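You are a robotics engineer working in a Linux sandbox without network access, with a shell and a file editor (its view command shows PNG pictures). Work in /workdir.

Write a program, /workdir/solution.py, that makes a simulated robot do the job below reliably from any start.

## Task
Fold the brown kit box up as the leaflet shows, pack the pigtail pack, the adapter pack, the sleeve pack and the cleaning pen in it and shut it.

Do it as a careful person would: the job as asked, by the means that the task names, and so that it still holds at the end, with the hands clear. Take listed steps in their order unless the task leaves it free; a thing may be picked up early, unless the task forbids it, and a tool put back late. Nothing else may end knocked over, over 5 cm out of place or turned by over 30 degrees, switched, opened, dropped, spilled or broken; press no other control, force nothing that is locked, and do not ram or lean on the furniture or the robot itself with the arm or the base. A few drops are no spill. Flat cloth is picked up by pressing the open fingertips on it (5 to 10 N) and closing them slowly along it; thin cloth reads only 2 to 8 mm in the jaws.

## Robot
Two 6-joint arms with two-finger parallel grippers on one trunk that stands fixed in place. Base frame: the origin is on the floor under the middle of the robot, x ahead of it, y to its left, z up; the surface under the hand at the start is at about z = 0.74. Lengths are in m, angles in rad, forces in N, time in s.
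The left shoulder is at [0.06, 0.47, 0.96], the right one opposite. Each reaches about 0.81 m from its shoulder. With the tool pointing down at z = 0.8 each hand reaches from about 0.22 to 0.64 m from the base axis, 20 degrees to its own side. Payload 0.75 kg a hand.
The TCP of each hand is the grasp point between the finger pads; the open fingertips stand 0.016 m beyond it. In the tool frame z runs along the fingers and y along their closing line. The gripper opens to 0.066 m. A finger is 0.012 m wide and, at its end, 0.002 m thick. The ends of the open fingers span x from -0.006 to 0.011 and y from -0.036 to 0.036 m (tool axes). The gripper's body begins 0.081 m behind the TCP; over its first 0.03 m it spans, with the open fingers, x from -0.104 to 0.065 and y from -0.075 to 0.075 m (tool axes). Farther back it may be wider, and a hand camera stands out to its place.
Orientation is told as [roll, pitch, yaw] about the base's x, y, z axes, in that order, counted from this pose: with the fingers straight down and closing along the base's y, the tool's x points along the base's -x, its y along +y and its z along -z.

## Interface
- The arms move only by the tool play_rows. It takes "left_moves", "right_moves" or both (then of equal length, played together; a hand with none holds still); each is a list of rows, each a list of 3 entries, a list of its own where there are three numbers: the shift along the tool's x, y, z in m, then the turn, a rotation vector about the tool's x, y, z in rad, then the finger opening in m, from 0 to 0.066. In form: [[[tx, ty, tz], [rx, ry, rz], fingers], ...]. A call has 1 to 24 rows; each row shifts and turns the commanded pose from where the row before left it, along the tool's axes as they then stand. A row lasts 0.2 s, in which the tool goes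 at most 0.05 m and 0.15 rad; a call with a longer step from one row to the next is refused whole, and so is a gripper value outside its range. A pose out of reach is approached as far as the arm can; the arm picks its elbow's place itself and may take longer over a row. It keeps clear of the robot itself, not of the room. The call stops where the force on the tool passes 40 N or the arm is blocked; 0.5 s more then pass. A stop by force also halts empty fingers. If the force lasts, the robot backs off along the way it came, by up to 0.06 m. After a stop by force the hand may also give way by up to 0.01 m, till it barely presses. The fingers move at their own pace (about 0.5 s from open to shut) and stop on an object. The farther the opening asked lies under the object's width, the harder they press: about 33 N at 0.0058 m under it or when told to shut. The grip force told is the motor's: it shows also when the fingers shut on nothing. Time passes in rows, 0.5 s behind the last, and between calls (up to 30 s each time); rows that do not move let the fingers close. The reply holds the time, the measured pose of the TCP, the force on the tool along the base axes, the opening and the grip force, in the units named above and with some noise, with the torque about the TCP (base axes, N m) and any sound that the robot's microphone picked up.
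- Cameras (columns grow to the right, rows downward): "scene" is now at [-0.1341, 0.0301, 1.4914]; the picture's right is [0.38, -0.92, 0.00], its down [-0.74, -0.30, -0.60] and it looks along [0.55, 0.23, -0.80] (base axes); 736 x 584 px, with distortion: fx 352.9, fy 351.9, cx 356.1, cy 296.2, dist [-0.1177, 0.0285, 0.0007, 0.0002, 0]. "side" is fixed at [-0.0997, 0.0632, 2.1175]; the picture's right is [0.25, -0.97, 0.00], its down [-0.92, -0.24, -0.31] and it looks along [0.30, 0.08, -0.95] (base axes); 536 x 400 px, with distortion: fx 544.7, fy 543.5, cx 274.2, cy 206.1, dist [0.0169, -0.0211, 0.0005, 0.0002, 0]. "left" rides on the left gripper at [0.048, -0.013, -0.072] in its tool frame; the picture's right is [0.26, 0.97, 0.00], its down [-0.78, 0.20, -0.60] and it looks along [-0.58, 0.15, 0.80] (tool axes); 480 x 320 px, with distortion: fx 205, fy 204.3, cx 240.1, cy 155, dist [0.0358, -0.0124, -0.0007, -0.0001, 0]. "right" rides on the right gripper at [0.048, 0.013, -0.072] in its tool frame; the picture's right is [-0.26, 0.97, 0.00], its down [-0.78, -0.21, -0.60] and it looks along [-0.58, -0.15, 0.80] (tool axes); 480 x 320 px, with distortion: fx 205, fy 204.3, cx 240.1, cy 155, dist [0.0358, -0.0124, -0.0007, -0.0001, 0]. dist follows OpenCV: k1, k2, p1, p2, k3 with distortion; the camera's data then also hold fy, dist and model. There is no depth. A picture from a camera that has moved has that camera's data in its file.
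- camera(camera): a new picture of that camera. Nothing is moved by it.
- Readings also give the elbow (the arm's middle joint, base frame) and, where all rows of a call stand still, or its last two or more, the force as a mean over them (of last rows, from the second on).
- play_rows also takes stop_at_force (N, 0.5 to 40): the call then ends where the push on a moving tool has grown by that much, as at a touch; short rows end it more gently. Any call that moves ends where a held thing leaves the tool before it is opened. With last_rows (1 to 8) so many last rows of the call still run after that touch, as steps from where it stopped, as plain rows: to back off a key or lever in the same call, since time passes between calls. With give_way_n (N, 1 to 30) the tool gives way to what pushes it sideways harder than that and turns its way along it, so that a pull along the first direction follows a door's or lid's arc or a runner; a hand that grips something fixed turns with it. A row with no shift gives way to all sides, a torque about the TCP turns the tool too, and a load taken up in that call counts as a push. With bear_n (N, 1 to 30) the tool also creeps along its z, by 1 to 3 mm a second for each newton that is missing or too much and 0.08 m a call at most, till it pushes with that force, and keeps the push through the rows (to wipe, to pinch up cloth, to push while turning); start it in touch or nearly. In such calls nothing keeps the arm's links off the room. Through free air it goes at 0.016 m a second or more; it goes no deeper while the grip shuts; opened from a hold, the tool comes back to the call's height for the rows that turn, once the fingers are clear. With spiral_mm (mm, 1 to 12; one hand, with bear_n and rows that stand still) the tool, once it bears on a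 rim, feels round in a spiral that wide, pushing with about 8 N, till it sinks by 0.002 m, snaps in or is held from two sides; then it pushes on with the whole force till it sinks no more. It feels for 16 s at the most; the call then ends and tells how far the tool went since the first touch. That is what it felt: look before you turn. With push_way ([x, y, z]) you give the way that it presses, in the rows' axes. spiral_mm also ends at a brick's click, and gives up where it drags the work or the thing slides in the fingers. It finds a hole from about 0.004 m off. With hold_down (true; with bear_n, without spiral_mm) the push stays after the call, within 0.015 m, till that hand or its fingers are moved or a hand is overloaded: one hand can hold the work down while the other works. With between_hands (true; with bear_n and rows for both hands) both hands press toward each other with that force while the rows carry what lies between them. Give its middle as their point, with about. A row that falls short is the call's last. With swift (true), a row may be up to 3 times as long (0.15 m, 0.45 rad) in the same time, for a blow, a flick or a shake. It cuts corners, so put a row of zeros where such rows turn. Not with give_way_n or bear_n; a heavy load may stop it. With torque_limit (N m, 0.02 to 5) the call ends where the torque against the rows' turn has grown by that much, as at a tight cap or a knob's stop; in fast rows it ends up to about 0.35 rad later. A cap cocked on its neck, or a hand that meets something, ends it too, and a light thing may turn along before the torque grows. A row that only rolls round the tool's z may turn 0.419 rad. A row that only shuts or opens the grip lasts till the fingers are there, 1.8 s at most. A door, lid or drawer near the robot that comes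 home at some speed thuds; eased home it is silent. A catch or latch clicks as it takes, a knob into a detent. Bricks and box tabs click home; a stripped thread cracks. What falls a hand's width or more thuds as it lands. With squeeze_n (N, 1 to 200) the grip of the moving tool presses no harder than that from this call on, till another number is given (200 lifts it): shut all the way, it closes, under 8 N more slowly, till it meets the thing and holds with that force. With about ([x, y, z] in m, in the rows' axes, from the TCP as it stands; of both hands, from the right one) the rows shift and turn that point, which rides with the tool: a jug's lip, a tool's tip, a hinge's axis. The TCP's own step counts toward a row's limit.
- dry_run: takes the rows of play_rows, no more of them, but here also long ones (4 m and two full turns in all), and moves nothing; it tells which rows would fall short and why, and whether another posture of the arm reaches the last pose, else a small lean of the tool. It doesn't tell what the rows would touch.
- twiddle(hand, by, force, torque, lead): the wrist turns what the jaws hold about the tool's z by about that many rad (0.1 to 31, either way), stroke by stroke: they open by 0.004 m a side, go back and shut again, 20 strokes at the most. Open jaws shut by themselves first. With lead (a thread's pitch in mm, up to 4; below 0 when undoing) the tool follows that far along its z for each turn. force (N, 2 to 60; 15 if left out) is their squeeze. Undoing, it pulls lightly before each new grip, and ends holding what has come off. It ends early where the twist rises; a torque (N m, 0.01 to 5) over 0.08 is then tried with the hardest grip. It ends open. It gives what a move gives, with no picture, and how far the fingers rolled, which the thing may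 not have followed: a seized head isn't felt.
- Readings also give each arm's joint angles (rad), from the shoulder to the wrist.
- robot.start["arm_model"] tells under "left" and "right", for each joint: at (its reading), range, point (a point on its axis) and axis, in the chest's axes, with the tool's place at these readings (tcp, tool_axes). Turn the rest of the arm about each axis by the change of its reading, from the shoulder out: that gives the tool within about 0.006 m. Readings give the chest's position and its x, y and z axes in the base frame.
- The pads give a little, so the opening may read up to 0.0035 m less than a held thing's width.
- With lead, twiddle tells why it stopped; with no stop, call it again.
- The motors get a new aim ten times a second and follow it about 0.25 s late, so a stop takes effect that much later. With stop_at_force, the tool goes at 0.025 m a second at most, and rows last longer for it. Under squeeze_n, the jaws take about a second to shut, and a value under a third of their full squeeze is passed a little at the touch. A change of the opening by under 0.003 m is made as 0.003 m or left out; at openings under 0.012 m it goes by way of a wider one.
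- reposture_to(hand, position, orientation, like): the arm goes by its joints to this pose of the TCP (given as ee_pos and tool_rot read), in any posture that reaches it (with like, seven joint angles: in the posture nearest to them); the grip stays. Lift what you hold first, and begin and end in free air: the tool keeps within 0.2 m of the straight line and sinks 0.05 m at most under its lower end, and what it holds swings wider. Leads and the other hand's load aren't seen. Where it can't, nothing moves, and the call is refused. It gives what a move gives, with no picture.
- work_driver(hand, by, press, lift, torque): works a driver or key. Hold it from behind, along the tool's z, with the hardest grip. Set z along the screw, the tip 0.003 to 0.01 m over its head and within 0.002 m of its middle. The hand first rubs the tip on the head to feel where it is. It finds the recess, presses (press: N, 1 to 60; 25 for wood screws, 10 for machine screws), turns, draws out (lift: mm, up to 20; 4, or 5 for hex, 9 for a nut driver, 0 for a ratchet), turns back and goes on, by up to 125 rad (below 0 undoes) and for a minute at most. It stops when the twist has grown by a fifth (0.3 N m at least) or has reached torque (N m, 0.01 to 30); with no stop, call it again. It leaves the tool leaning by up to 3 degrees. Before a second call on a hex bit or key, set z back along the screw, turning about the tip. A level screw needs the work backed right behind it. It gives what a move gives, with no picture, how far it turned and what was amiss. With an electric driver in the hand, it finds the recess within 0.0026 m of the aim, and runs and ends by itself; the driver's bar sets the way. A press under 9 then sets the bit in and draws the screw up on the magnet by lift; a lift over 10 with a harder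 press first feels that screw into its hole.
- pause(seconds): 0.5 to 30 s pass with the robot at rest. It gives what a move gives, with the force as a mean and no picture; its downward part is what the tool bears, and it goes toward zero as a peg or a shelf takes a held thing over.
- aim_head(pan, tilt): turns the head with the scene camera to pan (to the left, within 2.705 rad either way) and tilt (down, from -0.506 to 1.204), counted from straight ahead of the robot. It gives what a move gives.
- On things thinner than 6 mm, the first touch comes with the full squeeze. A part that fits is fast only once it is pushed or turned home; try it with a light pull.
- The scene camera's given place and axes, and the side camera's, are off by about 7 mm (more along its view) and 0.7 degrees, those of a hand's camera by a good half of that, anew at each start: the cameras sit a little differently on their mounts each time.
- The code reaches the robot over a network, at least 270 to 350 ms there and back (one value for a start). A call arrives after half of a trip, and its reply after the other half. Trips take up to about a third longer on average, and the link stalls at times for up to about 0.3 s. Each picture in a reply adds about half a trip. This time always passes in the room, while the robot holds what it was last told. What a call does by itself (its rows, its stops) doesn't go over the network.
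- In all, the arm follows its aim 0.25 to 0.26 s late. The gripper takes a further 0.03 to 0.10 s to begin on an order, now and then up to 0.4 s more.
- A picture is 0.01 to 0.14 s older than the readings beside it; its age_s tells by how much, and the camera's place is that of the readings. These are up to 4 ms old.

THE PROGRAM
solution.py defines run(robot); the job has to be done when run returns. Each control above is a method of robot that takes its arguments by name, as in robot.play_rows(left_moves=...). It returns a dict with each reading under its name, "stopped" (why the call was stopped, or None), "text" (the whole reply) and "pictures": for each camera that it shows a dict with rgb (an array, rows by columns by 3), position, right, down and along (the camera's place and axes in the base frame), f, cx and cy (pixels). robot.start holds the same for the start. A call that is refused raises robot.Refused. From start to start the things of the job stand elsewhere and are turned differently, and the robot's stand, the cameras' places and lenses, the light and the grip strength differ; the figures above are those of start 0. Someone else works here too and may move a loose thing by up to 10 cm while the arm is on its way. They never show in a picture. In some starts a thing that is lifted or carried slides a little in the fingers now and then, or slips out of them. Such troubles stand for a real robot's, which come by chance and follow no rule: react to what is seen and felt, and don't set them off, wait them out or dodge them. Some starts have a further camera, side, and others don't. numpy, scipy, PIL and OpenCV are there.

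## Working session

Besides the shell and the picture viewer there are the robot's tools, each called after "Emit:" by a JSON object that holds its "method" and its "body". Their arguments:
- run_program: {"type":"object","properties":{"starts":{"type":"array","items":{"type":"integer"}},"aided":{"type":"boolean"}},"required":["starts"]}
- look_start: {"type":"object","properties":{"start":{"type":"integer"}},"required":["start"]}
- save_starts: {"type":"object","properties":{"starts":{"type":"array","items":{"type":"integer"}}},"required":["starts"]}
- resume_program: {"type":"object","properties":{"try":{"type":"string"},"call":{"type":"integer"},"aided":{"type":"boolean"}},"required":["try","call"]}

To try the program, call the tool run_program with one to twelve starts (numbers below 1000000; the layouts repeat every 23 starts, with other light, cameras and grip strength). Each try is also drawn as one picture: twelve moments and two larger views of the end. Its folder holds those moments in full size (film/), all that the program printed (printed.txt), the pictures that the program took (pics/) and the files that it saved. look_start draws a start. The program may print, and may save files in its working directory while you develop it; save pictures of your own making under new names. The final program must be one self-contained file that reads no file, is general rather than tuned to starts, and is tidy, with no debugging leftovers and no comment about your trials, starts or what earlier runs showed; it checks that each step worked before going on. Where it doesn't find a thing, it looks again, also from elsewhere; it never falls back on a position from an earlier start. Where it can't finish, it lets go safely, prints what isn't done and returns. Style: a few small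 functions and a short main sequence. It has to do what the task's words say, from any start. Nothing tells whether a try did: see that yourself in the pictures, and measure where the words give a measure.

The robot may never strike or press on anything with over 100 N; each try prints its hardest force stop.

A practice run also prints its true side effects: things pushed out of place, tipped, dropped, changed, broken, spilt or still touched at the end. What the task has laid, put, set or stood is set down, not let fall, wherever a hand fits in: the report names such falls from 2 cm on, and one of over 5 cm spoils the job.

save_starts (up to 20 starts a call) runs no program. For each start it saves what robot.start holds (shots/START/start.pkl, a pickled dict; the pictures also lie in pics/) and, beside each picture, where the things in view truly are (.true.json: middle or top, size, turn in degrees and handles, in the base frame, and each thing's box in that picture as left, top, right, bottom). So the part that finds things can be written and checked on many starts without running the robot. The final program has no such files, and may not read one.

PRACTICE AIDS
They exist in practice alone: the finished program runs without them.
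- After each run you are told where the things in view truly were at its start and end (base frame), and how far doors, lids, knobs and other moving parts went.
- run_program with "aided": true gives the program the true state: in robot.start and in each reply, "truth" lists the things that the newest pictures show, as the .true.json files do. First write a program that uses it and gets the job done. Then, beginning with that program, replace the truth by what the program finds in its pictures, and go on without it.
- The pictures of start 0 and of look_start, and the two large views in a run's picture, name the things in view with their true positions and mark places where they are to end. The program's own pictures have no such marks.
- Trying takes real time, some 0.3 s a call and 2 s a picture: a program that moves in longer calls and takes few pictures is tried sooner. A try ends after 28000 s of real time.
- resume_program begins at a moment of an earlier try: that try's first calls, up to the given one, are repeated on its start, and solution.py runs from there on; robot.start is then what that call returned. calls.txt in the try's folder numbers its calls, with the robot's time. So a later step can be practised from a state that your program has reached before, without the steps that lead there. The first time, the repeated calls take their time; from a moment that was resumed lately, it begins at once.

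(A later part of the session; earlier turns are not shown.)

```bash
cd /workdir; cat src/60_fold.py src/75_close.py src/80_main.py
```

```text
# ---------------------------------------------------------------- folding a panel that lies flat

def crease_frame(box, name, along=0):
    """The frame on the table under a flat panel's hinge, with x across the panel."""
    _, point, bearing, _ = PANELS[name]
    return box @ frame(turn(Z * np.radians(bearing)), np.r_[point, 0] / 1000) @ frame(position=Y * along / 1000)


def sprung_back(angle):
    """The angle that a crease keeps after it was bent to an angle."""
    return 0.57 * (angle - 11)


def finger(base, attitude, x, z, lean=5, push=(0, 0, 0), grip=56, outer=1):
    """The mark for the outer (or the inner) fingertip at a point of a crease's frame, leant from an attitude toward the hinge."""
    rotation = turn(Y * np.radians(lean)) @ attitude
    return pushing(spot(base, (x, 0, z), rotation, outer * grip / 2 * np.sign(rotation[0, 1])), base, push, grip / 1000)


def at_edge(arm, name, width, spin, along=0):
    """What a site has to leave room for if a panel is to be lifted there."""
    return arm, finger(crease_frame(np.eye(4), name, along), tool(spin), width + 8, 0).pose, 0.056, 11


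def stroke(rig, arm, base, attitude, lean, width, angle, force, push):
    """Bear on a panel's edge with one finger and carry it up without a halt. Tells whether the finger still feels it."""
    mark, outside = partial(finger, base, attitude, lean=lean), arm.goal
    seat = [mark(width, -0.5, push=(-part * force, 0, -3)) for part in (0, 1)]
    work(rig, arm, [Mark(frame(position=-0.0125 * Z) @ outside, -3 * Z), *seat], 4, wait=1)
    shift = np.clip(1000 * (place(arm.pose, Z * TIP) - place(arm.goal, Z * TIP)) @ base[:3, 0] + 1.5, -10, 0)
    snap(rig, 'seated gf %.1f shift %.1f' % (arm.grip_force, shift), arm, base, ())
    arc = np.linspace(0, angle, angle // 4)[1:]
    work(rig, arm, [mark(width * cos(a) + shift, width * sin(a), push=(-np.interp(a, (22, 36), (force, push)), 0, 0)) for a in arc], 8)
    kept = arm.grip_force > 0.6
    snap(rig, 'lifted gf %.1f' % arm.grip_force, arm, base, ())
    work(rig, arm, [mark(width * cos(angle) + shift, width * sin(angle)), frame(position=Z * (width * sin(angle) - 12) / 1000) @ outside, outside], 10)
    return kept


def lift(rig, arm, name, width, attitude, along=0, angle=44, lean=5, clear=9, push=6):
    """Lift a panel's edge so that its crease sets a little; the other hand holds the box down."""
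    for force in (10.7, 11, 12, 12, 14, 14):
        brace(rig, other(rig, arm), crease_frame(rig.box, name))
        locate(rig)
        base = crease_frame(rig.box, name, along)
        hop(rig, arm, finger(base, attitude, width + clear, 12, lean).pose, 0.056)
        if stroke(rig, arm, base, attitude, lean, width, angle, force, push):
            return snap(rig, 'set', arm, base)
        rig.go(arm, raised(arm.goal, 85))
        locate(rig)
        bring(rig, rig.site, rig.holder, within=0.01)
    raise Failed(f"the {name} could not be lifted")


def push_over(rig, arm, base, width, attitude, angle, leans):
    """Get a finger under a lifted panel and push it round its hinge. Tells whether the finger felt it when about upright."""
    mark = partial(finger, base, attitude)

    def under(a, force=3):
        radius = width - min(0.3 * a, 11)
        x, z = radius * cos(a) + 1.5 * sin(a), 1.5 + radius * sin(a) - 1.5 * cos(a)
        push = -force * sin(a) - np.interp(a, (30, 60), (6, 0)) * (force > 0), 0, force * cos(a) * (a > 10)
        return mark(x, max(z, 3), np.interp(a, (0, angle), leans), push)

    angles = np.linspace(0, angle, angle // 8)
    arc, upright = [under(a) for a in angles], np.sum(angles + leans[1] < 125)
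    work(rig, arm, [mark(width + 10, 3, leans[0]), mark(width, 2, leans[0], (0, 0, -2))] + arc[:upright], 8, wait=1)
    felt = arm.grip_force > 0.35
    snap(rig, 'upright gf %.1f' % arm.grip_force, arm, base, ())
    if felt:
        work(rig, arm, arc[upright:] + [under(angle, 9)] * (angle > 160), 8, wait=1)
    snap(rig, 'folded gf %.1f' % arm.grip_force, arm, base)
    start = angle if felt else angles[upright - 1]
    work(rig, arm, [under(a, 0) for a in np.linspace(start, 0.5 * angle, 6)] + [mark(width * cos(0.5 * angle) + 22, width - 8, leans[0])], 12)
    return felt


def fold(rig, arm, name, width, spin, angle, along=(0, 0), roll=0, leans=(8, 8)):
    """Lift a flat panel at one place along its crease, and push it over at another."""
    def pushed():
        return push_over(rig, arm, crease_frame(rig.box, name, along[1]), width, tool(spin + half, roll, -spin), angle, leans)

    ajar, half = name in rig.folds, handy(arm, finger(crease_frame(rig.box, name), tool(spin), width, 0).pose)
    if ajar:
        hop(rig, arm, finger(crease_frame(rig.box, name, along[1]), tool(spin + half), width + 10, 12).pose, 0.056)
    if not (ajar and pushed()):
        lift(rig, arm, name, width, tool(spin + half), along[0])
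        rig.folds[name] = 20
        require(pushed(), f"the {name} slipped off the finger")
    rig.folds[name] = sprung_back(angle)
    aside(rig, arm)
    snap(rig, name, arm)


# ---------------------------------------------------------------- sides and ears

FRONT_END = Hold("right", (0, -178, 6), tool(-10, 38, 80), 16)
FLOOR_FRONT = Hold("right", (0, -72, 6), tool(-10, 38, 80))
FLOOR_BACK = Hold("left", (0, 72, 6), tool(-20, 38, -110))
BACK_WALL = Hold("left", (70, 120, 6), tool(0, 20, -90), 14)


def rear_hold(rig, site):
    """The left hand's hold behind the tray: on the lid, but nearer where the lid is or will be under the robot's platform."""
    boxes = rig.box, station(rig, site, True)
    free = [point for point in ((0, 230, 6), (55, 190, 6)) if all(place(box, np.divide(point, 1000))[0] > 0.25 for box in boxes)]
    return Hold("left", free[0] if free else (55, 125, 6), tool(0, 25, -90), 14)


def side_site(rig, end):
    """Where a side is raised: by the left hand, or else by the right where only that has room."""
    s, x = ENDS[end], 0.372 - 0.027 * ENDS[end]
    usual = Site(x, 0.195, [at_edge(rig.left, end + " side", 53, 90 * s, 20 * s), FLOOR_FRONT.on(rig)])
    swapped = Site(x, 0.195, [at_edge(rig.right, end + " side", 53, -90 * s, -20 * s), FLOOR_BACK.on(rig)])
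    return max(usual, swapped, key=lambda site: min(site.room(rig, station(rig, site, True)), 0))


def place_blank(rig):
    bring(rig, side_site(rig, "far"), FRONT_END, BACK_WALL)


def raise_side(rig, end):
    site = side_site(rig, end)
    arm = site.hands[0][0]
    s, holds = (ENDS[end], (FLOOR_FRONT, rear_hold(rig, site))) if arm is rig.left else (-ENDS[end], (FLOOR_BACK, FRONT_END))
    aside(rig, arm)
    bring(rig, site, *holds)
    fold(rig, arm, end + " side", 53.2, 90 * s, 132, (-20 * s, 20 * s))


def fold_ear(rig, arm, sx, sy, angle):
    """Sweep an ear round with one finger, then squeeze it toward its side so that it stays in."""
    def behind(a, upright, gap, grip, half=0):
        up, inward = np.array([sx * cos(upright), 0, sin(upright)]), np.array([-sx * sin(upright), 0, cos(upright)])
        way, back = cos(a) * sy * Y + sin(a) * inward, sin(a) * sy * Y - cos(a) * inward
        point = np.array([sx * 91.5, sy * 88.2, 1.5]) + 26 * up + 35 * way + gap * back
        return Mark(spot(rig.box, point, tool(sx * sy * min(a * 2 / 3, 90) + half), cos(half) * sy * grip / 2), grip=grip / 1000)

    half = handy(arm, *(behind(a, 72, 9, 40).pose for a in np.linspace(0, angle, 8)))
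    hop(rig, arm, behind(0, 72, 33, 66, half).pose, OPEN)
    stages = np.array([(0, 72, 16, 66), (90, 72, 9, 62), (135, 78, 4, 40), (150, 86, 3, 26), (168, 90, 2, 13)])
    sweep = [behind(a, *(np.interp(a, stages[:, 0], s) for s in stages.T[1:]), half) for a in np.linspace(0, angle, angle // 11)]
    rig.move({arm: sweep}, 0.009, wait=1)
    snap(rig, 'ear', arm)
    work(rig, arm, [sweep[-3], raised(sweep[-3].pose, 70)], 8)


def ear_shows(rig, view, name):
    """Whether an ear's top edge draws a line over the floor, as it does once the ear is folded in."""
    edge = np.array([(143, y, 1.5) for y in range(105, 128, 2)]) * (*np.sign(PANELS[name][1]), 1) / 1000
    light, contrasts = np.log(view.colour.sum(2) + 30), []
    for angle in range(50, 106, 3):
        pixels = view.project(place(panel_poses(rig.box, {**rig.folds, name: angle})[name], edge))
        across = np.arange(-2, 2.1, 0.5)[:, None] * unit(pixels[-1] - pixels[0])[::-1] * (1, -1)
        contrasts.append(np.median(np.ptp(sample(light, pixels[:, None] + across), axis=1)))
    debug('   ear', name, round(max(contrasts), 2))
    return max(contrasts) > 0.35


def fold_ears(rig):
    ears = {f"{end} {part} ear": angle for part, angle in (("front", 122), ("back", 170)) for end in ENDS}
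    for name, angle in ears.items():
        sx, sy = np.sign(PANELS[name][1])
        site = Site(0.36, 0.195, [FRONT_END.on(rig), (rig.left, spot(np.eye(4), (131 * sx, 90 * sy, 20), tool()), OPEN)])
        if off_site(rig, site) > 0.02 or rig.holder is not FRONT_END or not rig.right.push.any():
            aside(rig, rig.left)
            bring(rig, site, FRONT_END, rear_hold(rig, site))
        locate(rig)
        fold_ear(rig, rig.left, sx, sy, angle)
        rig.folds[name] = sprung_back(angle)
    withdraw(rig)
    snap(rig, 'ears', rig.left)
    locate(rig)
    view = rig.look()
    require(all(ear_shows(rig, view, name) for name in ears), "an ear is not folded in")


# ---------------------------------------------------------------- the lid

WALL_TOP = Hold("right", (0, -89, 57), tool(0, 35, 90), 15)
BEHIND = spot(np.eye(4), (-30, 385, 16), tool(0, 52, -90))


def on_lid(x, y=208):
    return Hold("right", (x, y, 6), tool(70, 35, 80))


def wing_site(rig, end):
    s = ENDS[end]
    return Site(0.374 - 0.014 * s, -0.11, [at_edge(rig.left, end + " wing", 43, 90 * s, 10 * s), on_lid(-35 * s).on(rig)])


def fold_flap(rig):
    """Crease the flap only so far that it stays springy: it is what keeps the lid shut."""
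    site = Site(0.36, -0.11, [on_lid(0, 200).on(rig), (rig.left, BEHIND, 0)])
    bring(rig, site, rear_hold(rig, site), WALL_TOP)
    aside(rig, rig.left)
    bring(rig, site, on_lid(0, 200))
    fold(rig, rig.left, "flap", 44.2, -90, 115, leans=(25, 45))


def fold_wing(rig, end):
    """Fold a wing flat onto the lid, so that it springs back no further than upright."""
    s = ENDS[end]
    bring(rig, wing_site(rig, end), on_lid(-35 * s))
    fold(rig, rig.left, end + " wing", 43.2, 90 * s, 178, (10 * s, 22 * s), 12)


def on_panel(name, point, back, lid, flap=0):
    """Where a point of the flat blank is when the back wall, the lid and the flap stand at some angles."""
    return 1000 * place(panel_poses(np.eye(4), {"back wall": back, "lid": lid, "flap": flap})[name], np.divide(point, 1000))


def on_wing(back):
    """The tool's pose on the box for holding the near wing when the back wall stands at an angle."""
    rotation = turn(X * np.radians(back)) @ turn(Y * np.radians(10)) @ tool(-90, np.interp(back, (0, 40), (-15, 20)) - back, 90)
    return spot(np.eye(4), on_panel("lid", (-83.5, 245, 22), back, 0), rotation)


def lift_lid(rig):
    """Take the lid by its near wing and raise it with the back wall, so that it stays ajar of the table."""
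    left, site = rig.left, Site(0.375, -0.11, [(rig.left, on_wing(0), 0.04), (rig.left, on_wing(66), 0.04), (rig.left, BEHIND, 0), WALL_TOP.on(rig)])
    bring(rig, site, WALL_TOP, rear_hold(rig, site))
    hop(rig, left, rig.box @ on_wing(0), 0.04, 100)
    set_grip(rig, left, 0, 8)
    snap(rig, 'pinched', left)
    require(left.width > 0.001, "the wing is not between the fingers")
    work(rig, left, [rig.box @ on_wing(back) for back in (5, 10, 20, 30, 40, 50, 60, 66, 50, 40, 30, 20)], 12, wait=1)
    set_grip(rig, left, 30)
    rig.go(left, backed(left.goal, 0.06))
    hop(rig, left, rig.box @ BEHIND, 0, 140)
    locate(rig, {"back wall": 15})
    snap(rig, 'behind', left)
    require(rig.folds["back wall"] > 7, "the lid does not stay raised")


def lid_angle(rig):
    """Look how far the lid has come over: 0 when it lies flat, 180 when it is shut."""
    guesses = ((90, 90, 90), (85, 70, 60), (85, 52, 45), (65, 45, 60), (42, 32, 60), (15, 0, 60))
    locate(rig, *(dict(zip(("back wall", "lid", "flap"), guess)) for guess in guesses))
    return rig.folds["back wall"] + rig.folds["lid"]


def swing_lid(rig):
    """Get under the lid and push it over the tray, which the other hand holds down till the flap comes near."""
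    left, right = rig.arms
    low = tool(0, 44, 90)

    def behind_lid(t, force=1.5, gap=2):
        back = min(0.88 * t, 90)
        point = on_panel("lid", (-35, 289.5, -gap - 24 * np.tan(np.radians(max(0, 60 - t)))), back, t - back)
        rotation = tool(0, np.interp(t, (30, 70, 130, 160), (52, 60, 58, 50)), -90)
        return pushing(spot(rig.box, point, rotation), rig.box, force * np.array([0, -sin(t), cos(t)]))

    if not right.push.any():
        lid_angle(rig)
        hop(rig, left, rig.box @ BEHIND, 0, 140)
        hop(rig, right, spot(rig.box, (0, -160, 90), low), 0)
    let_go(rig, right)
    if rig.folds["back wall"] + rig.folds["lid"] < 135:
        work(rig, right, [spot(rig.box, (0, -89, 68), low)], 8)
        press(rig, right, spot(rig.box, (0, -89, 58), low), 9)
    work(rig, left, [spot(rig.box, (-30, 305, 16), tool(0, 52, -90))] + [behind_lid(t) for t in (25, 35, 45, *range(60, 141, 10), 147)], 12, wait=1)
    snap(rig, '147', left)
    if right.push.any():
        let_go(rig, right)
        work(rig, right, [spot(rig.box, (0, -110, 76), low), spot(rig.box, (0, -160, 90), low)], 8)
    work(rig, left, [behind_lid(153), behind_lid(158)], 10, wait=1)
    rig.folds["back wall"] = 90
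    require(locate(rig, {"lid": 67, "flap": 60}) < 0.02, "the lid has not come over the tray")
    snap(rig, '158', left)
    rig.go(right, spot(rig.box, (25, -160, 150), tool(0, 25, 90)), frame(position=(0, -0.01, 0.03)) @ straddle(rig, 68, 55).pose, grip=straddle(rig, 68, 55).grip)
    work(rig, right, [straddle(rig, 69, 55)], 6, wait=1)
    snap(rig, 'on flap', right)
    work(rig, left, [behind_lid(158, 0), behind_lid(158, 0, 25)], 8)


def straddle(rig, lid, flap, down=30):
    """The mark with one finger on the lid and the other on its flap."""
    on_top, in_front = on_panel("lid", (25, 292, -1), 90, lid), on_panel("flap", (25, 318.3 + down, -1), 90, lid, flap)
    _, ahead, up = on_top - in_front
    return Mark(spot(rig.box, (on_top + in_front) / 2, tool(0, np.degrees(np.arctan2(up, ahead)), 90)), grip=np.hypot(ahead, up) / 1000)


def insert_flap(rig):
    """Bend the flap in and lower it behind the front wall; if it lands on the wall, the hand is held up and bends it further."""
    right = rig.right
    for bend in (118, 130, 130):
        for stage in ((70, 72), (71, 95), (72, bend), (76, bend - 3), (80, bend - 12, 22)):
            work(rig, right, [straddle(rig, *stage)], 4, wait=1)
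        held_up = 1000 * (right.pose - right.goal)[2, 3] + right.force[2]
        snap(rig, 'in %.1f' % held_up, right)
        if held_up < 10:
            return
    raise Failed("the flap does not go in")


def tuck(rig):
    """Put the flap in and press the lid home, with the other hand behind the back wall."""
    left, right = rig.arms
    rear = tool(90, 35, -90)

    def on_top(lid, lean, grip, force=2):
        return pushing(spot(rig.box, on_panel("lid", (25, 292, -1), 90, lid), tool(0, lean, 90), grip / 2), rig.box, (0, 0, -force), grip / 1000)

    rig.go(left, frame(position=0.09 * rig.box[:3, 1]) @ left.goal, spot(rig.box, (20, 125, 110), rear), spot(rig.box, (20, 118, 45), rear), grip=0.06)
    work(rig, left, [spot(rig.box, (20, 102, 42), rear)], 6, wait=1)
    snap(rig, 'backed', left)
    insert_flap(rig)
    for mark in (on_top(81, 25, 42), on_top(84, 10, 42), on_top(87, 0, 40), on_top(90, 0, 36), on_top(90, 0, 36, 8)):
        work(rig, right, [mark], 4, wait=1)
    snap(rig, 'home', right)
    work(rig, right, [right.goal, raised(right.goal, 70)], 5)
    aside(rig, right)
    work(rig, left, [spot(rig.box, (20, 125, 45), rear)], 10)
    aside(rig, left)


def shut(rig):
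    swing_lid(rig)
    tuck(rig)
    snap(rig, 'shut', rig.left)
    require(lid_angle(rig) > 171, "the lid does not stay shut")


# ---------------------------------------------------------------- the job

STEPS = {
    "find the blank": survey,
    "make room": clear_table,
    "place the blank": place_blank,
    "raise the far side": partial(raise_side, end="far"),
    "raise the near side": partial(raise_side, end="near"),
    "fold the ears in": fold_ears,
    "crease the wall top": crease_wall_top,
    "lock the front wall": lock_front,
    "pack the items": pack,
    "fold the flap": fold_flap,
    "fold the far wing": partial(fold_wing, end="far"),
    "fold the near wing": partial(fold_wing, end="near"),
    "raise the lid": lift_lid,
    "shut the box": shut}


def attempt(rig, name):
    """Try a step a few times, with the hands taken away in between. Tells whether it worked."""
    for _ in range(4):
        try:
            STEPS[name](rig)
            return True
        except (Failed, rig.robot.Refused) as fault:
            debug('FAILED', name, fault, __import__('traceback').format_exc()[-400:] if 'stopped' in str(fault) else '')
            print(f"Could not {name}: {fault}.")
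            withdraw(rig)
    return False


def run(robot):
    rig, names = Rig(robot), list(STEPS)
    for k, name in enumerate(names):
        if not attempt(rig, name):
            return print("Not done:", ", ".join(names[k:]))
    print("The box is folded, packed and shut.")
```

```bash
cd /workdir; cat src/70_pack.py src/65_front.py src/50_survey.py
```

```text
# ---------------------------------------------------------------- packing

SLOTS = {"pigtail pack": (-36, -30), "adapter pack": (-38, 51), "sleeve pack": (44, -32), "cleaning pen": (8, 28)}


def sight_items(rig, names, arm=None):
    """How well each of some items fits beside the box in a new picture, and its pose."""
    view = rig.look(arm)
    return Plan(view, clutter(rig, view)).find(names)


def loose(rig):
    return [name for name in ITEMS if name not in rig.packed]


def find_items(rig):
    """Look for the loose items with the head, and from several places with a hand for those that the head doesn't see."""
    for arm in rig.arms:
        aside(rig, arm)
    found = sight_items(rig, loose(rig))
    hidden = [name for name, (score, _) in found.items() if score < 0.3]
    for x, y, spin in ((0.27, -0.15, 180), (0.27, -0.28, 150), (0.27, 0, -170), (0.4, -0.15, 180), (0.4, -0.3, 150)):
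        if any(found[name][0] < 0.45 for name in hidden):
            rig.go(rig.right, frame(tool(spin, 15, spin + 180), (x, y, 0.96)), wait=1)
            closer = sight_items(rig, loose(rig), rig.right)
            found.update({name: closer[name] for name in hidden if closer[name][0] > found[name][0]})
    rig.items = {name: pose for name, (score, pose) in found.items() if score > 0.15}
    debug('items', {n[:3]: p.round(3) for n, p in rig.items.items()})


def off_walls(rig, pose):
    """How far the edges of fingers that reach into the tray are from its front wall and its back ears."""
    tip, *edges = place(np.linalg.solve(rig.box, pose), [(0, 0, TIP), (-0.023, 0, -0.033), (0.023, 0, -0.033)])
    return 0.078 - max(abs(y) for _, y, _ in edges) if np.abs(tip).max() < 0.09 else 1


def plan_carry(rig, name, targets):
    """The best way to take an item to one of some poses: the arm, the opening, the grasp on the item and the pose at the end."""
    item, ways = on_table(*rig.items[name]), []
    for arm, target, spin, lean, tilt, along, gap in product(rig.arms, targets, (0, 180), (20, -20, 0, 27, -27), (0, 9, -9), (0, 0.015, -0.015), (0.02, 0.01)):
        grip = min(ITEMS[name][1] / 1000 + gap, OPEN)
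        grasp = tip_at((along, 0, 0.006), tool(spin, lean))
        tilted = hinge(X, Z * 0.006, np.radians(tilt)) @ grasp
        fingers = place(item, [(along + x, s * (grip / 2 + 0.01), 0) for s in (-1, 1) for x in (-0.008, 0.008)])
        margin = min(room(rig, arm, np.array([item @ tilted, target @ grasp]), grip).min(), off_items(rig, fingers, name).min() + 0.006,
                     off_walls(rig, target @ grasp))
        if margin > 0:
            cost = abs(between(item, target)[2]) / 1000 - min(margin, 0.01) + abs(tilt) / 3000 + abs(along) / 5 + abs(lean) / 30000 - gap / 5 + 0.002 * (arm is rig.left)
            ways.append((cost, arm, grip, tilted, target @ grasp))
    for _, arm, grip, grasp, end in sorted(ways, key=lambda way: way[0]):
        if all(map(arm.at_ease, (raised(backed(item @ grasp, 0.075), 110), item @ grasp, raised(end, 85), end))):
            return arm, grip, grasp, end
    return None


def holds(arm, name):
    return -0.006 < arm.width - ITEMS[name][1] / 1000 < 0.004


def pick(rig, name, targets):
    """Grip an item after a close look; gives the arm and the pose in which it sets the item on a target, or None."""
    for _ in range(3):
        way, before = plan_carry(rig, name, targets), rig.items[name]
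        if way is None:
            return None
        arm, grip, grasp, end = way
        aside(rig, other(rig, arm))
        hop(rig, arm, backed(on_table(*before) @ grasp, 0.075), grip, 110)
        score, rig.items[name] = sight_items(rig, loose(rig), arm)[name]
        if score < 0.15:
            return None
        moved = between(on_table(*before), on_table(*rig.items[name]))
        rig.items[name][2] = before[2] + (moved[2] + np.pi / 2) % np.pi - np.pi / 2
        if np.linalg.norm(moved[3:]) < 0.015 and abs(rig.items[name][2] - before[2]) < 0.25:
            start = on_table(*rig.items[name]) @ grasp
            if rig.move({arm: [backed(start, 0.03), start]}, 0.015, wait=1):
                snap(rig, 'at item', arm, on_table(*rig.items[name]))
                set_grip(rig, arm, 0, 12)
                snap(rig, 'gripped', arm, on_table(*rig.items[name]))
                if holds(arm, name):
                    return arm, end
            return release(rig, arm, grip)


def carry(rig, name, targets):
    """Pick an item up and set it down at one of some poses, or back if the box is moved meanwhile. Tells whether it is in the tray."""
    picked = pick(rig, name, targets)
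    if picked is None:
        return False
    (arm, end), start = picked, picked[0].goal
    over = rig.move({arm: [raised(start, 85), raised(end, 85)]}, 0.025)
    if holds(arm, name):
        way = [raised(end, 25), end] if over and locate(rig) < 0.012 else [raised(start, 85), raised(start, 25), start]
        rig.move({arm: way}, 0.012, wait=1)
    snap(rig, 'put', arm)
    inside = np.abs(between(rig.box, arm.pose)[3:5]).max() < 0.085
    release(rig, arm, ITEMS[name][1] / 1000 + 0.008)
    return inside


def slots(rig, name):
    return [rig.box @ frame(turn(Z * yaw), np.r_[SLOTS[name], 3] / 1000) for yaw in (np.pi / 2, -np.pi / 2)]


def draw_nearer(rig, name):
    """Press on an item that no grasp reaches and draw it a little toward where the hands reach well."""
    top = np.r_[rig.items[name][:2], TABLE + ITEMS[name][2] / 1000 + 0.002]
    ends = [top + 0.05 * heading(bearing) for bearing in range(0, 360, 15)]
    end = min(ends, key=lambda end: np.linalg.norm(end[:2] - (0.38, -0.13)) - min(off_items(rig, end, name), 0.04) / 2)
    arm = rig.right if reaching(rig, rig.right, (top, end)) is not None else rig.left
    rotation = reaching(rig, arm, (top, end))
    if rotation is None:
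        raise Failed(f"the {name} is out of reach")
    aside(rig, other(rig, arm))
    hop(rig, arm, tip_at(top + 0.015 * Z, rotation), 0)
    press(rig, arm, tip_at(top, rotation), 7)
    lead = 7 * (0.4 * unit(end - top) - Z)
    rig.move({arm: [Mark(tip_at(top, rotation), lead), Mark(tip_at(end, rotation), lead)]}, 0.008, wait=1)
    snap(rig, 'drawn', arm)
    aside(rig, arm)


def move_item(rig, name, targets):
    """Bring an item to one of some poses, or else nearer. Tells whether it is in the tray."""
    if plan_carry(rig, name, targets) is None:
        return draw_nearer(rig, name)
    return carry(rig, name, targets)


def outline(name, poses):
    """Points round an item that lies at each x, y and yaw."""
    half = np.add(ITEMS[name][:2], (40 * (name == "cleaning pen"), 0)) / 2000
    rim = np.array([(x * half[0], y * half[1], 0) for x, y in product((-1, 0, 1), repeat=2)])
    return np.array([place(on_table(*pose), rim) for pose in np.reshape(poses, (-1, 3))])


def off_strip(box, points, half, end):
    """How far points are from a strip along the box that ends at some y."""
    x, y, _ = np.moveaxis(place(np.linalg.inv(box), points), -1, 0)
    return np.maximum(np.abs(x) - half, end - y)


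def off_work(stations, points):
    """How far points are from the blank where it is folded, and from the hands that work on its front at the last of those places."""
    strips = [(box, half, end) for box in stations for half, end in ((0.165, -0.17), (0.105, -0.22))]
    strips += [(stations[-1], 0.105, -0.26), (stations[-1] @ frame(position=-0.015 * X), 0.035, -0.3)]
    return np.min([off_strip(box, points, half, end) for box, half, end in strips], 0)


def free_spots(rig, name, stations, least):
    """Some poses on the table for an item that are out of the way by at least some margin."""
    poses = np.array(list(product(np.arange(0.26, 0.63, 0.015), np.arange(-0.3, 0.25, 0.015), np.arange(4) * np.pi / 4)))
    points = outline(name, poses)
    margin = np.min([off_work(stations, points) - 0.005, off_work([rig.box], points) + 0.045, off_items(rig, points, name) - 0.02,
                     off_leaflet(rig, points) - 0.03, off_edge(rig, points) - 0.015], 0).min(1)
    margin = np.minimum(margin, 0.62 - np.min([np.linalg.norm(poses[:, :2] - arm.points[1, :2], axis=1) for arm in rig.arms], 0))
    cost = np.linalg.norm(poses[:, :2] - (0.38, -0.13), axis=1) / 20 - np.minimum(margin, 0.012)
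    debug('   spots', name, [(poses[k].round(3), margin[k].round(3)) for k in np.argsort(cost)[:2]])
    return [on_table(*poses[k]) @ frame(turn(Z * half)) for k in np.argsort(cost)[:4] if margin[k] > least for half in (0, np.pi)]


def clear_table(rig):
    """Move the items that lie where the blank is to be folded."""
    stations = [station(rig, site, True) for site in (side_site(rig, "far"), side_site(rig, "near"), front_site(rig))]
    find_items(rig)
    for _ in range(8):
        blocking = sorted((off_work(stations, outline(name, pose)).min(), name) for name, pose in rig.items.items())
        moves = [(name, spots) for gap, name in blocking if gap < 0 and (spots := free_spots(rig, name, stations, max(gap, -0.012)))]
        debug('blocking', [(round(g, 3), n) for g, n in blocking if g < 0], [(n, s[0][:2, 3]) for n, s in moves])
        if not moves:
            break
        move_item(rig, *moves[0])
        find_items(rig)
    aside(rig, rig.right)


def pack_one(rig):
    """Slide the tray to where the right hand reaches into it, and put the nearest item in."""
    site = Site(0.34, 0.07, [(rig.right, spot(np.eye(4), (0, 51, 9), tool(90, 20, 90)), OPEN)])
    locate(rig)
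    if off_site(rig, site) > 0.02:
        aside(rig, rig.right)
        bring(rig, site, rear_hold(rig, site))
        rig.items = {}
    if not rig.items:
        find_items(rig)
    require(rig.items, "not found: " + ", ".join(loose(rig)))
    name = max(rig.items, key=lambda name: rig.items[name][1])
    if move_item(rig, name, slots(rig, name)):
        rig.packed.add(name)
        del rig.items[name]
    else:
        rig.items = {}


def pack(rig):
    """Put the items in, and look that none is left on the table."""
    rig.items = {}
    for _ in range(14):
        if loose(rig):
            pack_one(rig)
    aside(rig, rig.right)
    things(rig)
    if not loose(rig):
        rig.packed -= {name for name, (score, _) in sight_items(rig, ITEMS).items() if score > 0.3}
    require(not loose(rig), "not packed: " + ", ".join(loose(rig)))


# ---------------------------------------------------------------- the front wall

FLOOR = Hold("left", (0, 10, 6), tool(0, 30, -90))
TRAY = {"near side": 90, "far side": 90, "near front ear": 90, "far front ear": 90, "front wall": 90, "wall top": 90, "inner wall": 90}


def on_side(end):
    return spot(np.eye(4), (ENDS[end] * 91.5, 30, 22), tool(90, 15, -90))


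def front_site(rig):
    front = [(rig.right, finger(crease_frame(np.eye(4), "wall top"), tool(90), x, 0, lean).pose, 0.056) for x, lean in ((70, 52), (-40, 52))]
    return Site(0.36, 0.19, [FLOOR.on(rig), at_edge(rig.right, "wall top", 57, 90), *front, *((rig.left, on_side(end), OPEN) for end in ENDS)])


def lift_inner_wall(rig):
    """Lift the inner wall till it stays ajar; the three panels in a row give way, so it takes a firm push."""
    for push in (7, 10, 12):
        bring(rig, front_site(rig), FLOOR, None if "wall top" in rig.folds else FRONT_END, 0.012)
        lift(rig, rig.right, "wall top", 57, tool(90), angle=48, push=push)
        rig.go(rig.right, finger(crease_frame(rig.box, "wall top"), tool(90), 80, 25, 52))
        locate(rig, {"wall top": 10}, {"wall top": 35})
        if rig.folds["wall top"] > 7:
            return
    raise Failed("the inner wall does not stay lifted")


def bend_root(rig):
    """Reach under the lifted inner wall and push its root over."""
    right = rig.right
    mark = partial(finger, crease_frame(rig.box, "wall top", -15), tool(90), lean=52)

    def at_root(a, force):
        radius = np.interp(a, (30, 115), (18, 23))
        return mark(radius * cos(a), radius * sin(a), push=(-force * sin(a), 0, force * cos(a)))

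    work(rig, right, [mark(66, 4), mark(40, 4), mark(22, 7)], 8)
    snap(rig, 'under gf %.1f' % right.grip_force, right, mark.args[0])
    work(rig, right, [at_root(a, 9) for a in range(30, 101, 10)], 4, wait=1)
    snap(rig, 'root gf %.1f' % right.grip_force, right, mark.args[0])
    work(rig, right, [at_root(100, 0), mark(15, 22), mark(60, 25)], 8)


def crease_wall_top(rig):
    """Lift the inner wall and push it over close to its root, so that the narrow wall top takes the fold."""
    left, right = rig.arms
    lift_inner_wall(rig)
    let_go(rig, left)
    rig.go(left, spot(rig.box, (20, -126, 16), tool(0, 42, -90)))
    press(rig, left, spot(rig.box, (20, -126, 5), tool(0, 42, -90)), 20)
    bend_root(rig)
    aside(rig, right)
    snap(rig, 'creased', left)
    locate(rig, *({"wall top": angle} for angle in (10, 35, 60)))
    require(rig.folds["wall top"] > 45, "the wall top is not creased")


def pin(rig, x=1.5, z=47, grip=13, push=(0, 0, 0)):
    """The mark for the right hand with one finger outside the upright front wall and the other over its top."""
    return finger(crease_frame(rig.box, "front wall", -15), tool(90), x, z, 58, push, grip)


def front_angle(rig):
    """Look how far the front wall stands up."""
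    locate(rig, *({"front wall": angle} for angle in (0, 22, 48)))
    return rig.folds["front wall"]


def raise_front(rig):
    """Push the front wall upright, open the fingers over its top and pin that in their V."""
    right = rig.right

    def mark(x, z, a=0):
        return finger(crease_frame(rig.box, "front wall", -15), tool(90), x, z, 50 + a / 11, (-a / 20, 0, 0), max(0, a - 56))

    if front_angle(rig) < 8:
        lift(rig, right, "front wall", 56, tool(90), -15, lean=30, clear=36)
    hop(rig, right, mark(95, 22).pose, 0, 100)
    require(front_angle(rig) >= 8, "the front wall does not stay lifted")
    arc = [mark(42 * cos(a) + 1.5 * sin(a), 1.5 + 42 * sin(a) - 1.5 * cos(a), a) for a in range(10, 91, 10)]
    work(rig, right, [mark(64, 4)] + arc, 8, wait=1)
    snap(rig, 'raised', right)
    work(rig, right, [pin(rig, 1.5, 44, 22, (-3, 0, 0)), pin(rig, push=(-2, 0, -9))], 5, wait=1)
    snap(rig, 'pinned gf %.1f' % right.grip_force, right)
    require(right.width < 0.02 and right.grip_force > 1.5, "the front wall is not pinned")


def pinch_side(rig, end):
    """Stand a side upright between the fingers, so that its ear drops behind the front wall."""
    left, pose = rig.left, rig.box @ on_side(end)
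    hop(rig, left, pose @ frame(tool(handy(left, pose)) @ tool()), OPEN)
    work(rig, left, [Mark(left.goal, grip=0)], 4, wait=3)
    require(0.001 < left.width < 0.006, f"the {end} side is not between the fingers")
    set_grip(rig, left, 30)
    snap(rig, 'side', rig.right)


def roll_in(rig):
    """Roll the inner wall over the ears with one finger."""
    base = crease_frame(rig.box, "front wall", 45)

    def on_inner_wall(b, grip, force=3.5, gap=0):
        r = np.interp(b, (0, 60), (40, 44))
        x, z = -6.9 - r * cos(b) - (1.5 + gap) * sin(b), 54.5 - r * sin(b) + (1.5 + gap) * cos(b)
        return finger(base, tool(90), x, z, np.interp(b, (0, 60), (-30, -22)), (force * sin(b), 0, -force * cos(b) - 1), grip, -1)

    hop(rig, rig.left, on_inner_wall(0, 58, 0, 20).pose, 0.058, 100)
    work(rig, rig.left, [on_inner_wall(b, 58) for b in (0, 15, 30, 45)] + [on_inner_wall(64, 44)], 6)
    snap(rig, '64', rig.left, base)


def squeeze_wall(rig):
    """Squeeze the double wall shut; where its tabs stick on the floor, lifting it a little frees them."""
    left, pose = rig.left, rig.left.pose
    for up in (-2, 4, 8):
        work(rig, left, [Mark(pose, up * Z, 0.01)], 3, wait=3)
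        debug('   squeezed', up, left.width, left.grip_force)
        if left.width < 0.02:
            break
    work(rig, left, [Mark(pose, -3 * Z)], 3)
    require(left.width < 0.02, "the inner wall does not go in")
    work(rig, left, [Mark(left.pose, -4 * Z, left.width)], 3, wait=1)
    rig.box = rig.box @ frame(position=Y * (place(np.linalg.solve(rig.box, left.pose), Z * TIP)[1] + 0.0905))
    snap(rig, 'eased gf %.1f' % left.grip_force, left)


def click_in(rig):
    """Hold the double wall shut with the left hand and press its top with the right, till the tabs click into the floor."""
    right = rig.right
    for force in (20, 24, 24):
        work(rig, right, [pin(rig), pin(rig, 7, 50, 26)], 5)
        squeeze_wall(rig)
        work(rig, right, [pin(rig, grip=20, push=(-3, 0, 0)), pin(rig, push=(-3, 0, -force))], 5, wait=2)
        snap(rig, 'pressed', right)
        if "click" in rig.heard:
            break


def lock_front(rig):
    """Raise the front wall, roll the inner wall in and press its tabs into the floor."""
    bring(rig, front_site(rig), FLOOR, within=0.012)
    raise_front(rig)
    for end in ENDS:
        pinch_side(rig, end)
    roll_in(rig)
    click_in(rig)
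    withdraw(rig)
    snap(rig, 'rolled', rig.left)
    rig.folds.update(TRAY)
    locate(rig, {"front wall": 90}, {"front wall": 50})
    require(rig.folds["front wall"] > 75, "the front wall does not stay up")
    rig.folds.update(TRAY)


# ---------------------------------------------------------------- survey

def parked(arm):
    side = 1 if arm.name == "left" else -1
    return frame(tool(-30 * side), (0.26, 0.36 * side, 1.08))


def park(rig):
    for arm in rig.arms:
        arm.grip = OPEN
    rig.move({arm: [parked(arm)] for arm in rig.arms})


def survey_poses(arm, box):
    """Tool poses from which a hand sees much of the blank."""
    x = np.clip(box[0, 3], 0.33, 0.38)
    if arm.name == "left":
        y = np.clip(box[1, 3], 0.1, 0.22)
        spots = [(-0.06, 0.1, 0.93, 0, 10, 180), (-0.07, -0.04, 0.87, 0, 0, 0), (0, 0.04, 0.85, -80, 0, 0),
                 (0.01, -0.02, 0.85, -100, 15, 180), (0, -0.03, 0.88, 20, 25, -90), (0.02, -0.06, 0.86, 75, 20, -60)]
    else:
        y = np.clip(box[1, 3], 0.0, 0.14)
        spots = [(-0.06, -0.12, 0.93, 20, 10, 120), (-0.07, -0.09, 0.87, 0, 15, 70), (0, -0.2, 0.86, 80, 5, 90),
                 (0, -0.14, 0.83, 100, 25, 70), (0.01, -0.1, 0.87, 40, 25, 110), (0.01, -0.08, 0.86, -60, 30, 65)]
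    return [frame(tool(*spot[3:]), (x + spot[0], y + spot[1], spot[2])) for spot in spots]


def find_blank(rig):
    """Look for the blank, the leaflet and the table's edges, if need be with the head turned elsewhere."""
    for pan, tilt in ((0.1, 0.95), (0.35, 0.85), (-0.15, 1.05)):
        rig.note(rig.robot.aim_head(pan=pan, tilt=tilt))
        with suppress(Failed):
            locate(rig, turns=range(-70, 71, 2))
            view = rig.look()
            rig.leaflet = find_leaflet(view)
            rig.edges = find_edges(rig, view)
            return view
    raise Failed("the blank or the leaflet was not found")


def survey(rig):
    """Find the blank and calibrate both arms on it; it has to lie still meanwhile."""
    park(rig)
    for _ in range(3):
        head, views = find_blank(rig), []
        for arm in rig.arms:
            for pose in survey_poses(arm, rig.box):
                rig.go(arm, pose, wait=1)
                views.append(rig.look(arm))
                arm.learn()
            rig.go(arm, frame(tool(), parked(arm)[:3, 3] * (1, 0.7, 0.95)), parked(arm))
        keep("survey", (head, views, rig.box, rig.arms))
        if locate(rig) < 0.003 and calibrate(rig, head, views):
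            return find_blank(rig)
    raise Failed("the arms could not be calibrated")
```

```bash
cd /workdir; cat src/45_box.py; cat mk.py; cat src/05_debug.py
```

```text
# ---------------------------------------------------------------- the box as it is folded

ENDS = {"near": -1, "far": 1}


def both(half):
    return half + [(-x, y) for x, y in half[::-1]]


def flat_panels():
    """Each panel's parent, a point of its hinge, the bearing in which it lies from there and its corners, in mm."""
    panels = {
        "floor": (None, (0, 0), 0, both([(91.5, -91.5), (91.5, 91.5)])),
        "front wall": ("floor", (0, -91.5), -90, both([(91.5, -144.5), (91.5, -91.5)])),
        "wall top": ("front wall", (0, -144.5), -90, both([(87, -151.4), (88, -144.5)])),
        "inner wall": ("wall top", (0, -151.4), -90, both([(87, -201.5), (87, -151.4)])),
        "back wall": ("floor", (0, 91.6), 90, both([(91.5, 91.5), (91.5, 144.5)])),
        "lid": ("back wall", (0, 144.5), 90, both([(87.3, 144.5), (87.3, 318.3)])),
        "flap": ("lid", (0, 318.3), 90, both([(84, 318.3), (72, 362.5)]))}
    ear = np.array([(94.5, 88), (143, 88), (143, 127), (133, 147), (94.5, 147)])
    wing = np.array([(87.3, 150), (98, 154), (108, 162), (118, 175), (130.5, 200), (130.5, 295), (87.3, 308)])
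    for name, s in ENDS.items():
        corners = np.array([(91.5, -88), (144.7, -88), (144.7, 88), (91.5, 88)])
        panels[name + " side"] = ("floor", (91.5 * s, 0), 90 - 90 * s, corners * (s, 1))
        panels[name + " front ear"] = (name + " side", (118 * s, -88.2), -90, ear * (s, -1))
        panels[name + " back ear"] = (name + " side", (118 * s, 88.2), 90, ear * (s, 1))
        panels[name + " wing"] = ("lid", (87.3 * s, 245), 90 - 90 * s, wing * (s, 1))
    return panels


def slab(corners):
    """A panel's corners on both faces, and pairs of points along its rims, each a small step apart."""
    rim = [(a + s * unit(b - a), a + (s + 1) * unit(b - a)) for a, b in zip(np.array(corners), np.roll(corners, -1, 0))
           for s in np.arange(3, np.linalg.norm(b - a) - 2.5, 4)]
    return [np.vstack([np.insert(np.array(points, float), 2, z, axis=-1) for z in (0, 3)]) / 1000 for points in (corners, rim)]


PANELS = flat_panels()
SLABS = {name: slab(panel[3]) for name, panel in PANELS.items()}


def panel_poses(box, folds):
    """Where each panel is, given the folds' angles in degrees."""
    poses = {}
    for name, (parent, point, bearing, _) in PANELS.items():
        poses[name] = poses.get(parent, box) @ hinge(heading(bearing - 90), np.r_[point, 1.5] / 1000, np.radians(folds.get(name, 0)))
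    return poses


def draw_box(view, box, folds):
    """The pixels that the box covers."""
    mask, poses = np.zeros(view.brown.shape, np.uint8), panel_poses(box, folds)
    for name, (corners, _) in SLABS.items():
        cv2.fillConvexPoly(mask, cv2.convexHull((16 * view.project(place(poses[name], corners))).astype(np.int32)), 1, shift=4)
    return mask.astype(np.float32)


def match_outline(view, box, folds, reach):
    """For each panel, the points of it on the box's outline, where they truly show, and the outline's normals there."""
    mask, poses, offsets, matches = draw_box(view, box, folds), panel_poses(box, folds), np.arange(-reach, reach + 0.1, 0.5), {}
    seen = view.brown[mask > view.hidden]
    brown = np.minimum(view.brown, np.median(seen) + 0.03 if len(seen) else 0)  # shaded card looks browner still
    for name, (corners, rim) in SLABS.items():
        pixels, ahead = view.project(place(poses[name], rim)).transpose(1, 0, 2)
        across = unit(ahead - pixels)[:, ::-1] * (1, -1)
        hull = view.project(place(poses[name], corners))
        across *= np.sign(((pixels - hull.mean(0)) * across).sum(1, keepdims=True))
        outermost = ((hull - pixels[:, None]) * across[:, None]).sum(2).max(1) < 0.1
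        free = outermost & (sample(mask, pixels + 2.5 * across, 1) + sample(mask, pixels + 5 * across, 1) == 0)
        line, side = pixels[:, None] + offsets[:, None] * across[:, None], 1.5 * across[:, None]
        step = sample(brown, line - side) - sample(brown, line + side)
        step[sample(view.hidden, line - side, 1) + sample(view.hidden, line + side, 1) > 0] = 0
        clear, offset = peak(step, offsets, 0.06)
        matches[name] = np.c_[rim[:, 0], pixels + offset[:, None] * across, across][free & clear]
    return matches


def fit_box(views, box, folds, loose, reaches=(10, 6, 3, 2)):
    """Fit the box's place and the loose folds to its outline; also tells how many points of the outline fit."""
    def unpack(x):
        return box @ frame(turn(Z * x[2]), (x[0], x[1], 0)), {**folds, **{n: folds.get(n, 0) + a for n, a in zip(loose, x[3:])}}

    def residuals(x):
        poses = panel_poses(*unpack(x))
        return np.concatenate([misses(view, np.linalg.solve(poses[name], view.pose), found)
                               for view, match in zip(views, matches) for name, found in match.items() if len(found)] + [x / spread])

    spread, limit = np.r_[0.02, 0.02, 0.1, [10] * len(loose)], np.r_[1, 1, 1, [16] * len(loose)]
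    x = np.zeros(len(spread))
    for reach in reaches:
        matches = [match_outline(view, *unpack(x), reach) for view in views]
        fit = least_squares(residuals, x, bounds=(-limit, limit), x_scale=spread, loss="soft_l1" if reach > 5 else "cauchy", f_scale=max(reach / 6, 0.5))
        x = fit.x
    return *unpack(x), int((np.abs(fit.fun[:-len(x)]) < 1).sum())


def table_grid(cell):
    """Points on the table, x down the rows and y along the columns."""
    x, y = np.meshgrid(np.arange(-0.1, 0.8, cell), np.arange(-0.6, 0.8, cell), indexing="ij")
    return np.stack([x, y, np.full_like(x, TABLE)], -1)


def card_map(view):
    """From 0.5 where a pixel is as brown as card to -0.5 where it is like the table, and 0 where it is hidden."""
    pixels = view.project(table_grid(0.01))
    table = np.median(sample(view.brown, pixels)[sample(view.hidden, pixels, 1) == 0])
    return (np.clip((view.brown - table) / 0.12, 0, 1) - 0.5) * (1 - view.hidden)


def search_box(view, box, folds, turns):
    """Search the whole table for a brown patch of the shape that the box has near a pose, turned by one of some angles."""
    cell, size, eye = 0.004, 105, view.pose[:3, 3]
    grid = table_grid(cell)
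    brown, found = sample(card_map(view), view.project(grid)).astype(np.float32), []
    for angle in np.radians(turns):
        turned, shape = box @ frame(turn(Z * angle)), np.zeros((2 * size + 1,) * 2, np.float32)
        for name, pose in panel_poses(turned, folds).items():
            corners = place(pose, SLABS[name][0]) - eye
            cells = (eye + corners * (TABLE - eye[2]) / corners[:, 2:] - box[:3, 3]) / cell + size
            cv2.fillConvexPoly(shape, cv2.convexHull(cells[:, 1::-1].round().astype(np.int32)), 1)
        score = cv2.filter2D(brown, -1, 2 * shape - cv2.dilate(shape, np.ones((9, 9))), borderType=cv2.BORDER_CONSTANT)
        found.append((score.max(), frame(turned[:3, :3], grid[np.unravel_index(score.argmax(), score.shape)])))
    return max(found, key=lambda guess: guess[0])[1]


def locate(rig, *guesses, turns=range(-24, 25, 3)):
    """Look where the box is and, from guesses at them, how some folds stand. Tells how far it is from where it was thought to be."""
    view, before, fits = rig.look(), rig.box, []
    for guess in guesses or [{}]:
        folds = {**rig.folds, **guess}
        fits += [fit_box([view], start, folds, list(guess)) for start in (before, search_box(view, before, folds, turns))]
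    brown = card_map(view)
    box, folds, count = max(fits, key=lambda fit: fit[2] + (brown * draw_box(view, *fit[:2])).sum() / 2)
    debug("located", box[:2, 3].round(3), np.degrees(yaw_of(box)).round(1), {n: round(folds[n]) for g in guesses for n in g}, [(fit[2], int((brown * draw_box(view, *fit[:2])).sum() / 2)) for fit in fits[::2]], truth_box(rig))
    require(count >= 40, "the box is not in sight")
    rig.box, rig.folds = box, folds
    return np.linalg.norm(box[:3, 3] - before[:3, 3])
#!/usr/bin/env python3
"""mk.py [first [final [run]]]: a development build of solution.py that runs these steps, from the run's saved state; mk.py final: the clean build;
mk.py dev/eN.py run step: an experiment from a saved state"""
import sys,glob,base64,zlib,pickle,re
a=sys.argv[1:]
def records(f):
    out=[]; f=open(f,'rb')
    try:
        while 1: out.append(pickle.load(f))
    except EOFError: return out
def blob(runs,step): return '\nBLOB=%r\n'%','.join(one(*(r.split(':')+[step])[:2]) for r in runs.split(','))
def one(run,step):
    d=glob.glob('/workdir/runs/%s*'%run)[0]
    if step[0].isdigit():
        saved=[pickle.load(open(f,'rb')) for f in glob.glob(d+'/*.pkl') if not f.endswith(('moves.pkl','looks.pkl','survey.pkl'))]
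        m=[m for m in records(d+'/moves.pkl') if m['t']<=float(step)+.05][-1]; t=m['t']
        saved=sorted((r for r in saved if r['rest']['reply']['time_s']<=t),key=lambda r:r['rest']['reply']['time_s'])
        r=saved[-1] if saved else pickle.loads(zlib.decompress(base64.b64decode(re.search(r"BLOB='(.*)'",open(d+'/solution.py').read()).group(1).split(',')[int(__import__('os').environ.get('K',0))])))
        r['rest'].update(m.get('rest') or dict(box=m['box'],folds=records(d+'/looks.pkl')[-1]['folds'])); r['rest']['reply']['time_s']=t
        for arm in r['arms']:
            s=m['arms'][arm['name']]; arm.update({k:v for k,v in s.items() if k!='pose'})
            if 'bend' not in s: arm['width']=arm['grip']=float(re.search(arm['name']+'_grip_width: (.*)',m['text']).group(1))
    else: r=pickle.load(open(f'{d}/{step}.pkl','rb'))
    r['rest']['heard']=''; t=r['rest']['reply']['time_s']; r['rest']['reply']['pictures']={}
    print(d.split('/')[-1],[l.strip() for l in open(d+'/calls.txt') if ' %s s'%t in l][:2])
    return base64.b64encode(zlib.compress(pickle.dumps(r))).decode()
if a[:1]==['final']:
    s=''.join(open(f).read() for f in sorted(glob.glob('/workdir/src/[1-8]*.py')))
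    s=re.sub(r'(?m)^( *)return snap\(.*\n',r'\1return\n',s)
    s=re.sub(r'(?m)^ *(snap|debug|keep|log|log_look|things|save_rig)\(.*\n','',s)
else:
    s=''.join(open(f).read() for f in sorted(glob.glob('/workdir/src/[0-8]*.py')))
    open('/workdir/dev/core.py','w').write(s)
    if a and a[0].endswith('.py'):
        s+=blob(a[1],a[2])+open('/workdir/dev/h.py').read()+open(a[0]).read()
    else:
        s+='\nFIRST,FINAL=%r,%r\n'%((a+['survey'])[0],a[1] if len(a)>1 else 'shut')+(blob(a[2],(a+[a[0]])[3]) if len(a)>2 else '')+open('/workdir/dev/go.py').read()
open('/workdir/solution.py','w').write(s); compile(s,'s','exec')
import pickle, os, time
import numpy as np
np.set_printoptions(suppress=True, linewidth=220, precision=4)
AIDED = [False]; TRUTH = {}
def debug(*a):
    with open('log.txt', 'a') as f: print(*a, file=f)
def plain(o):
    if isinstance(o, (list, tuple)): return [plain(i) for i in o]
    if isinstance(o, dict): return {k: plain(v) for k, v in o.items()}
    if type(o).__name__ == 'View': return dict(view=1, rgb=o.rgb, pose=o.pose, arm=o.arm.name if o.arm else None, q=o.q, f=o.focus[0], fy=o.focus[1], cx=o.centre[0], cy=o.centre[1], dist=o.dist)
    if type(o).__name__ == 'Arm': return dict(o.__dict__)
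    return o
def keep(name, o): pickle.dump(plain(o), open(name + '.pkl', 'wb'))
SHORT = {'left side':'Ls','right side':'Rs','left front ear':'LFe','right front ear':'RFe','left back ear':'LBe','right back ear':'RBe','front wall':'FW','wall top':'WT','inner wall':'IW','back wall':'BW','lid':'Lid','left lid wing':'Lw','right lid wing':'Rw','lid flap':'Fl'}
LAST = {}
def truth_line(truth):
    """the box and the folds that changed since they were last told"""
    out = []
    for t in truth or []:
        n = t['name'].replace('brown kit box', '').strip()
        if n == '': out.insert(0, '[%.3f %.3f %d%s]' % (*t['centre'][:2], t['yaw'], ' tilt %d' % t['tilt'] if t['tilt'] else ''))
        elif n in SHORT and abs(t['now'] - LAST.get(n, 0)) > 2.5: out.append('%s=%.0f' % (SHORT[n], t['now'])); LAST[n] = t['now']
    return ' '.join(out)
def truth_box(rig): return truth_line(rig.seen.get('truth'))
def tips(arm, base): return [(place(np.linalg.inv(base) @ arm.pose, (0, s * arm.width / 2, TIP)) * 1000).round().astype(int) for s in ((-1, 1) if arm.width > .003 else (0,))]
def snap(rig, tag, arm, base=None, cams=('scene',)):
    T = {}
    if rig.robot.start.get('truth'):
        for c in cams + (arm.name,):
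            r = rig.robot.camera(camera=c); rig.heard += r['text']
            if 'heard' in r['text']: debug('   camera', r['text'][-60:])
            for t in r.get('truth') or []: T[t['name']] = t
    base = rig.box if base is None else base
    debug('%4.0f' % rig.reply['time_s'], tag, truth_line(list(T.values())), *tips(arm, base), 'F', (base[:3, :3].T @ arm.force).round().astype(int), 'w%.1f' % (arm.width * 1000), (rig.reply['stopped'] or '')[:80], *[l for l in rig.reply['text'].split('\n') if 'sound' in l or 'heard' in l or 'reach' in l])
def things(rig):
    inv = np.linalg.inv(rig.box)
    debug([(t['name'][:3], (1000 * place(inv, t['centre'])).round().tolist(), t['yaw'], t['tilt']) for t in rig.robot.camera(camera='scene').get('truth') or [] if 'box' not in t['name']])
def save_rig(rig, name='rig'):
    pickle.dump(dict(arms=[dict(a.__dict__) for a in rig.arms], rest={k: v for k, v in rig.__dict__.items() if k not in ('robot', 'arms', 'left', 'right', 'seen', 'site', 'holder')}), open(name + '.pkl', 'wb'))
    debug('saved', name, 'at time', getattr(rig, 'reply', {}).get('time_s'))
def load_rig(robot, blob):
    import base64, zlib
    d = min((pickle.loads(zlib.decompress(base64.b64decode(b))) for b in blob.split(',')), key=lambda d: sum(np.abs(np.array(robot.start[a['name'] + '_joint angles'])[JOINTS] - a['q']).sum() for a in d['arms']))
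    rig = Rig.__new__(Rig); rig.robot = robot; rig.site = rig.holder = None; rig.__dict__.update(d['rest']); rig.folds = {'back wall': 0, 'lid': 0, **rig.folds}
    rig.arms = [Arm.__new__(Arm) for _ in range(2)]
    for a, s in zip(rig.arms, d['arms']): a.lead = np.zeros(6); a.bias = np.zeros(6); a.__dict__.update(s)
    rig.left, rig.right = rig.arms
    return rig
def log(rig, rows, options):
    if rig.reply['stopped'] or 'reach' in rig.reply['text']: debug('   STOP', rig.reply['time_s'], rig.reply['stopped'], *[l for l in rig.reply['text'].split('\n') if 'reach' in l])
    with open('moves.pkl', 'ab') as f:
        pickle.dump(dict(box=rig.box, t=rig.reply['time_s'], stopped=rig.reply['stopped'], text=rig.reply['text'], options=options, n={k: len(v) for k, v in rows.items()}, arms={a.name: dict(q=a.q, bias=a.bias, aim=a.aim, slack=a.slack, push=a.push, command=a.command, force=a.force, pose=a.pose, bend=a.bend, grip=a.grip, width=a.width) for a in rig.arms}, rest=dict(box=rig.box, folds=rig.folds, items=rig.items, packed=rig.packed)), f)
def log_look(rig, reply, view):
    rig.seen = reply
    with open('looks.pkl', 'ab') as f:
        pickle.dump(dict(t=getattr(rig, 'reply', {}).get('time_s'), key=int(view.rgb.sum()), box=rig.box, folds=dict(rig.folds), truth=reply.get('truth'), arm=view.arm.name if view.arm else None, pose=view.pose, leaflet=rig.leaflet), f)
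```

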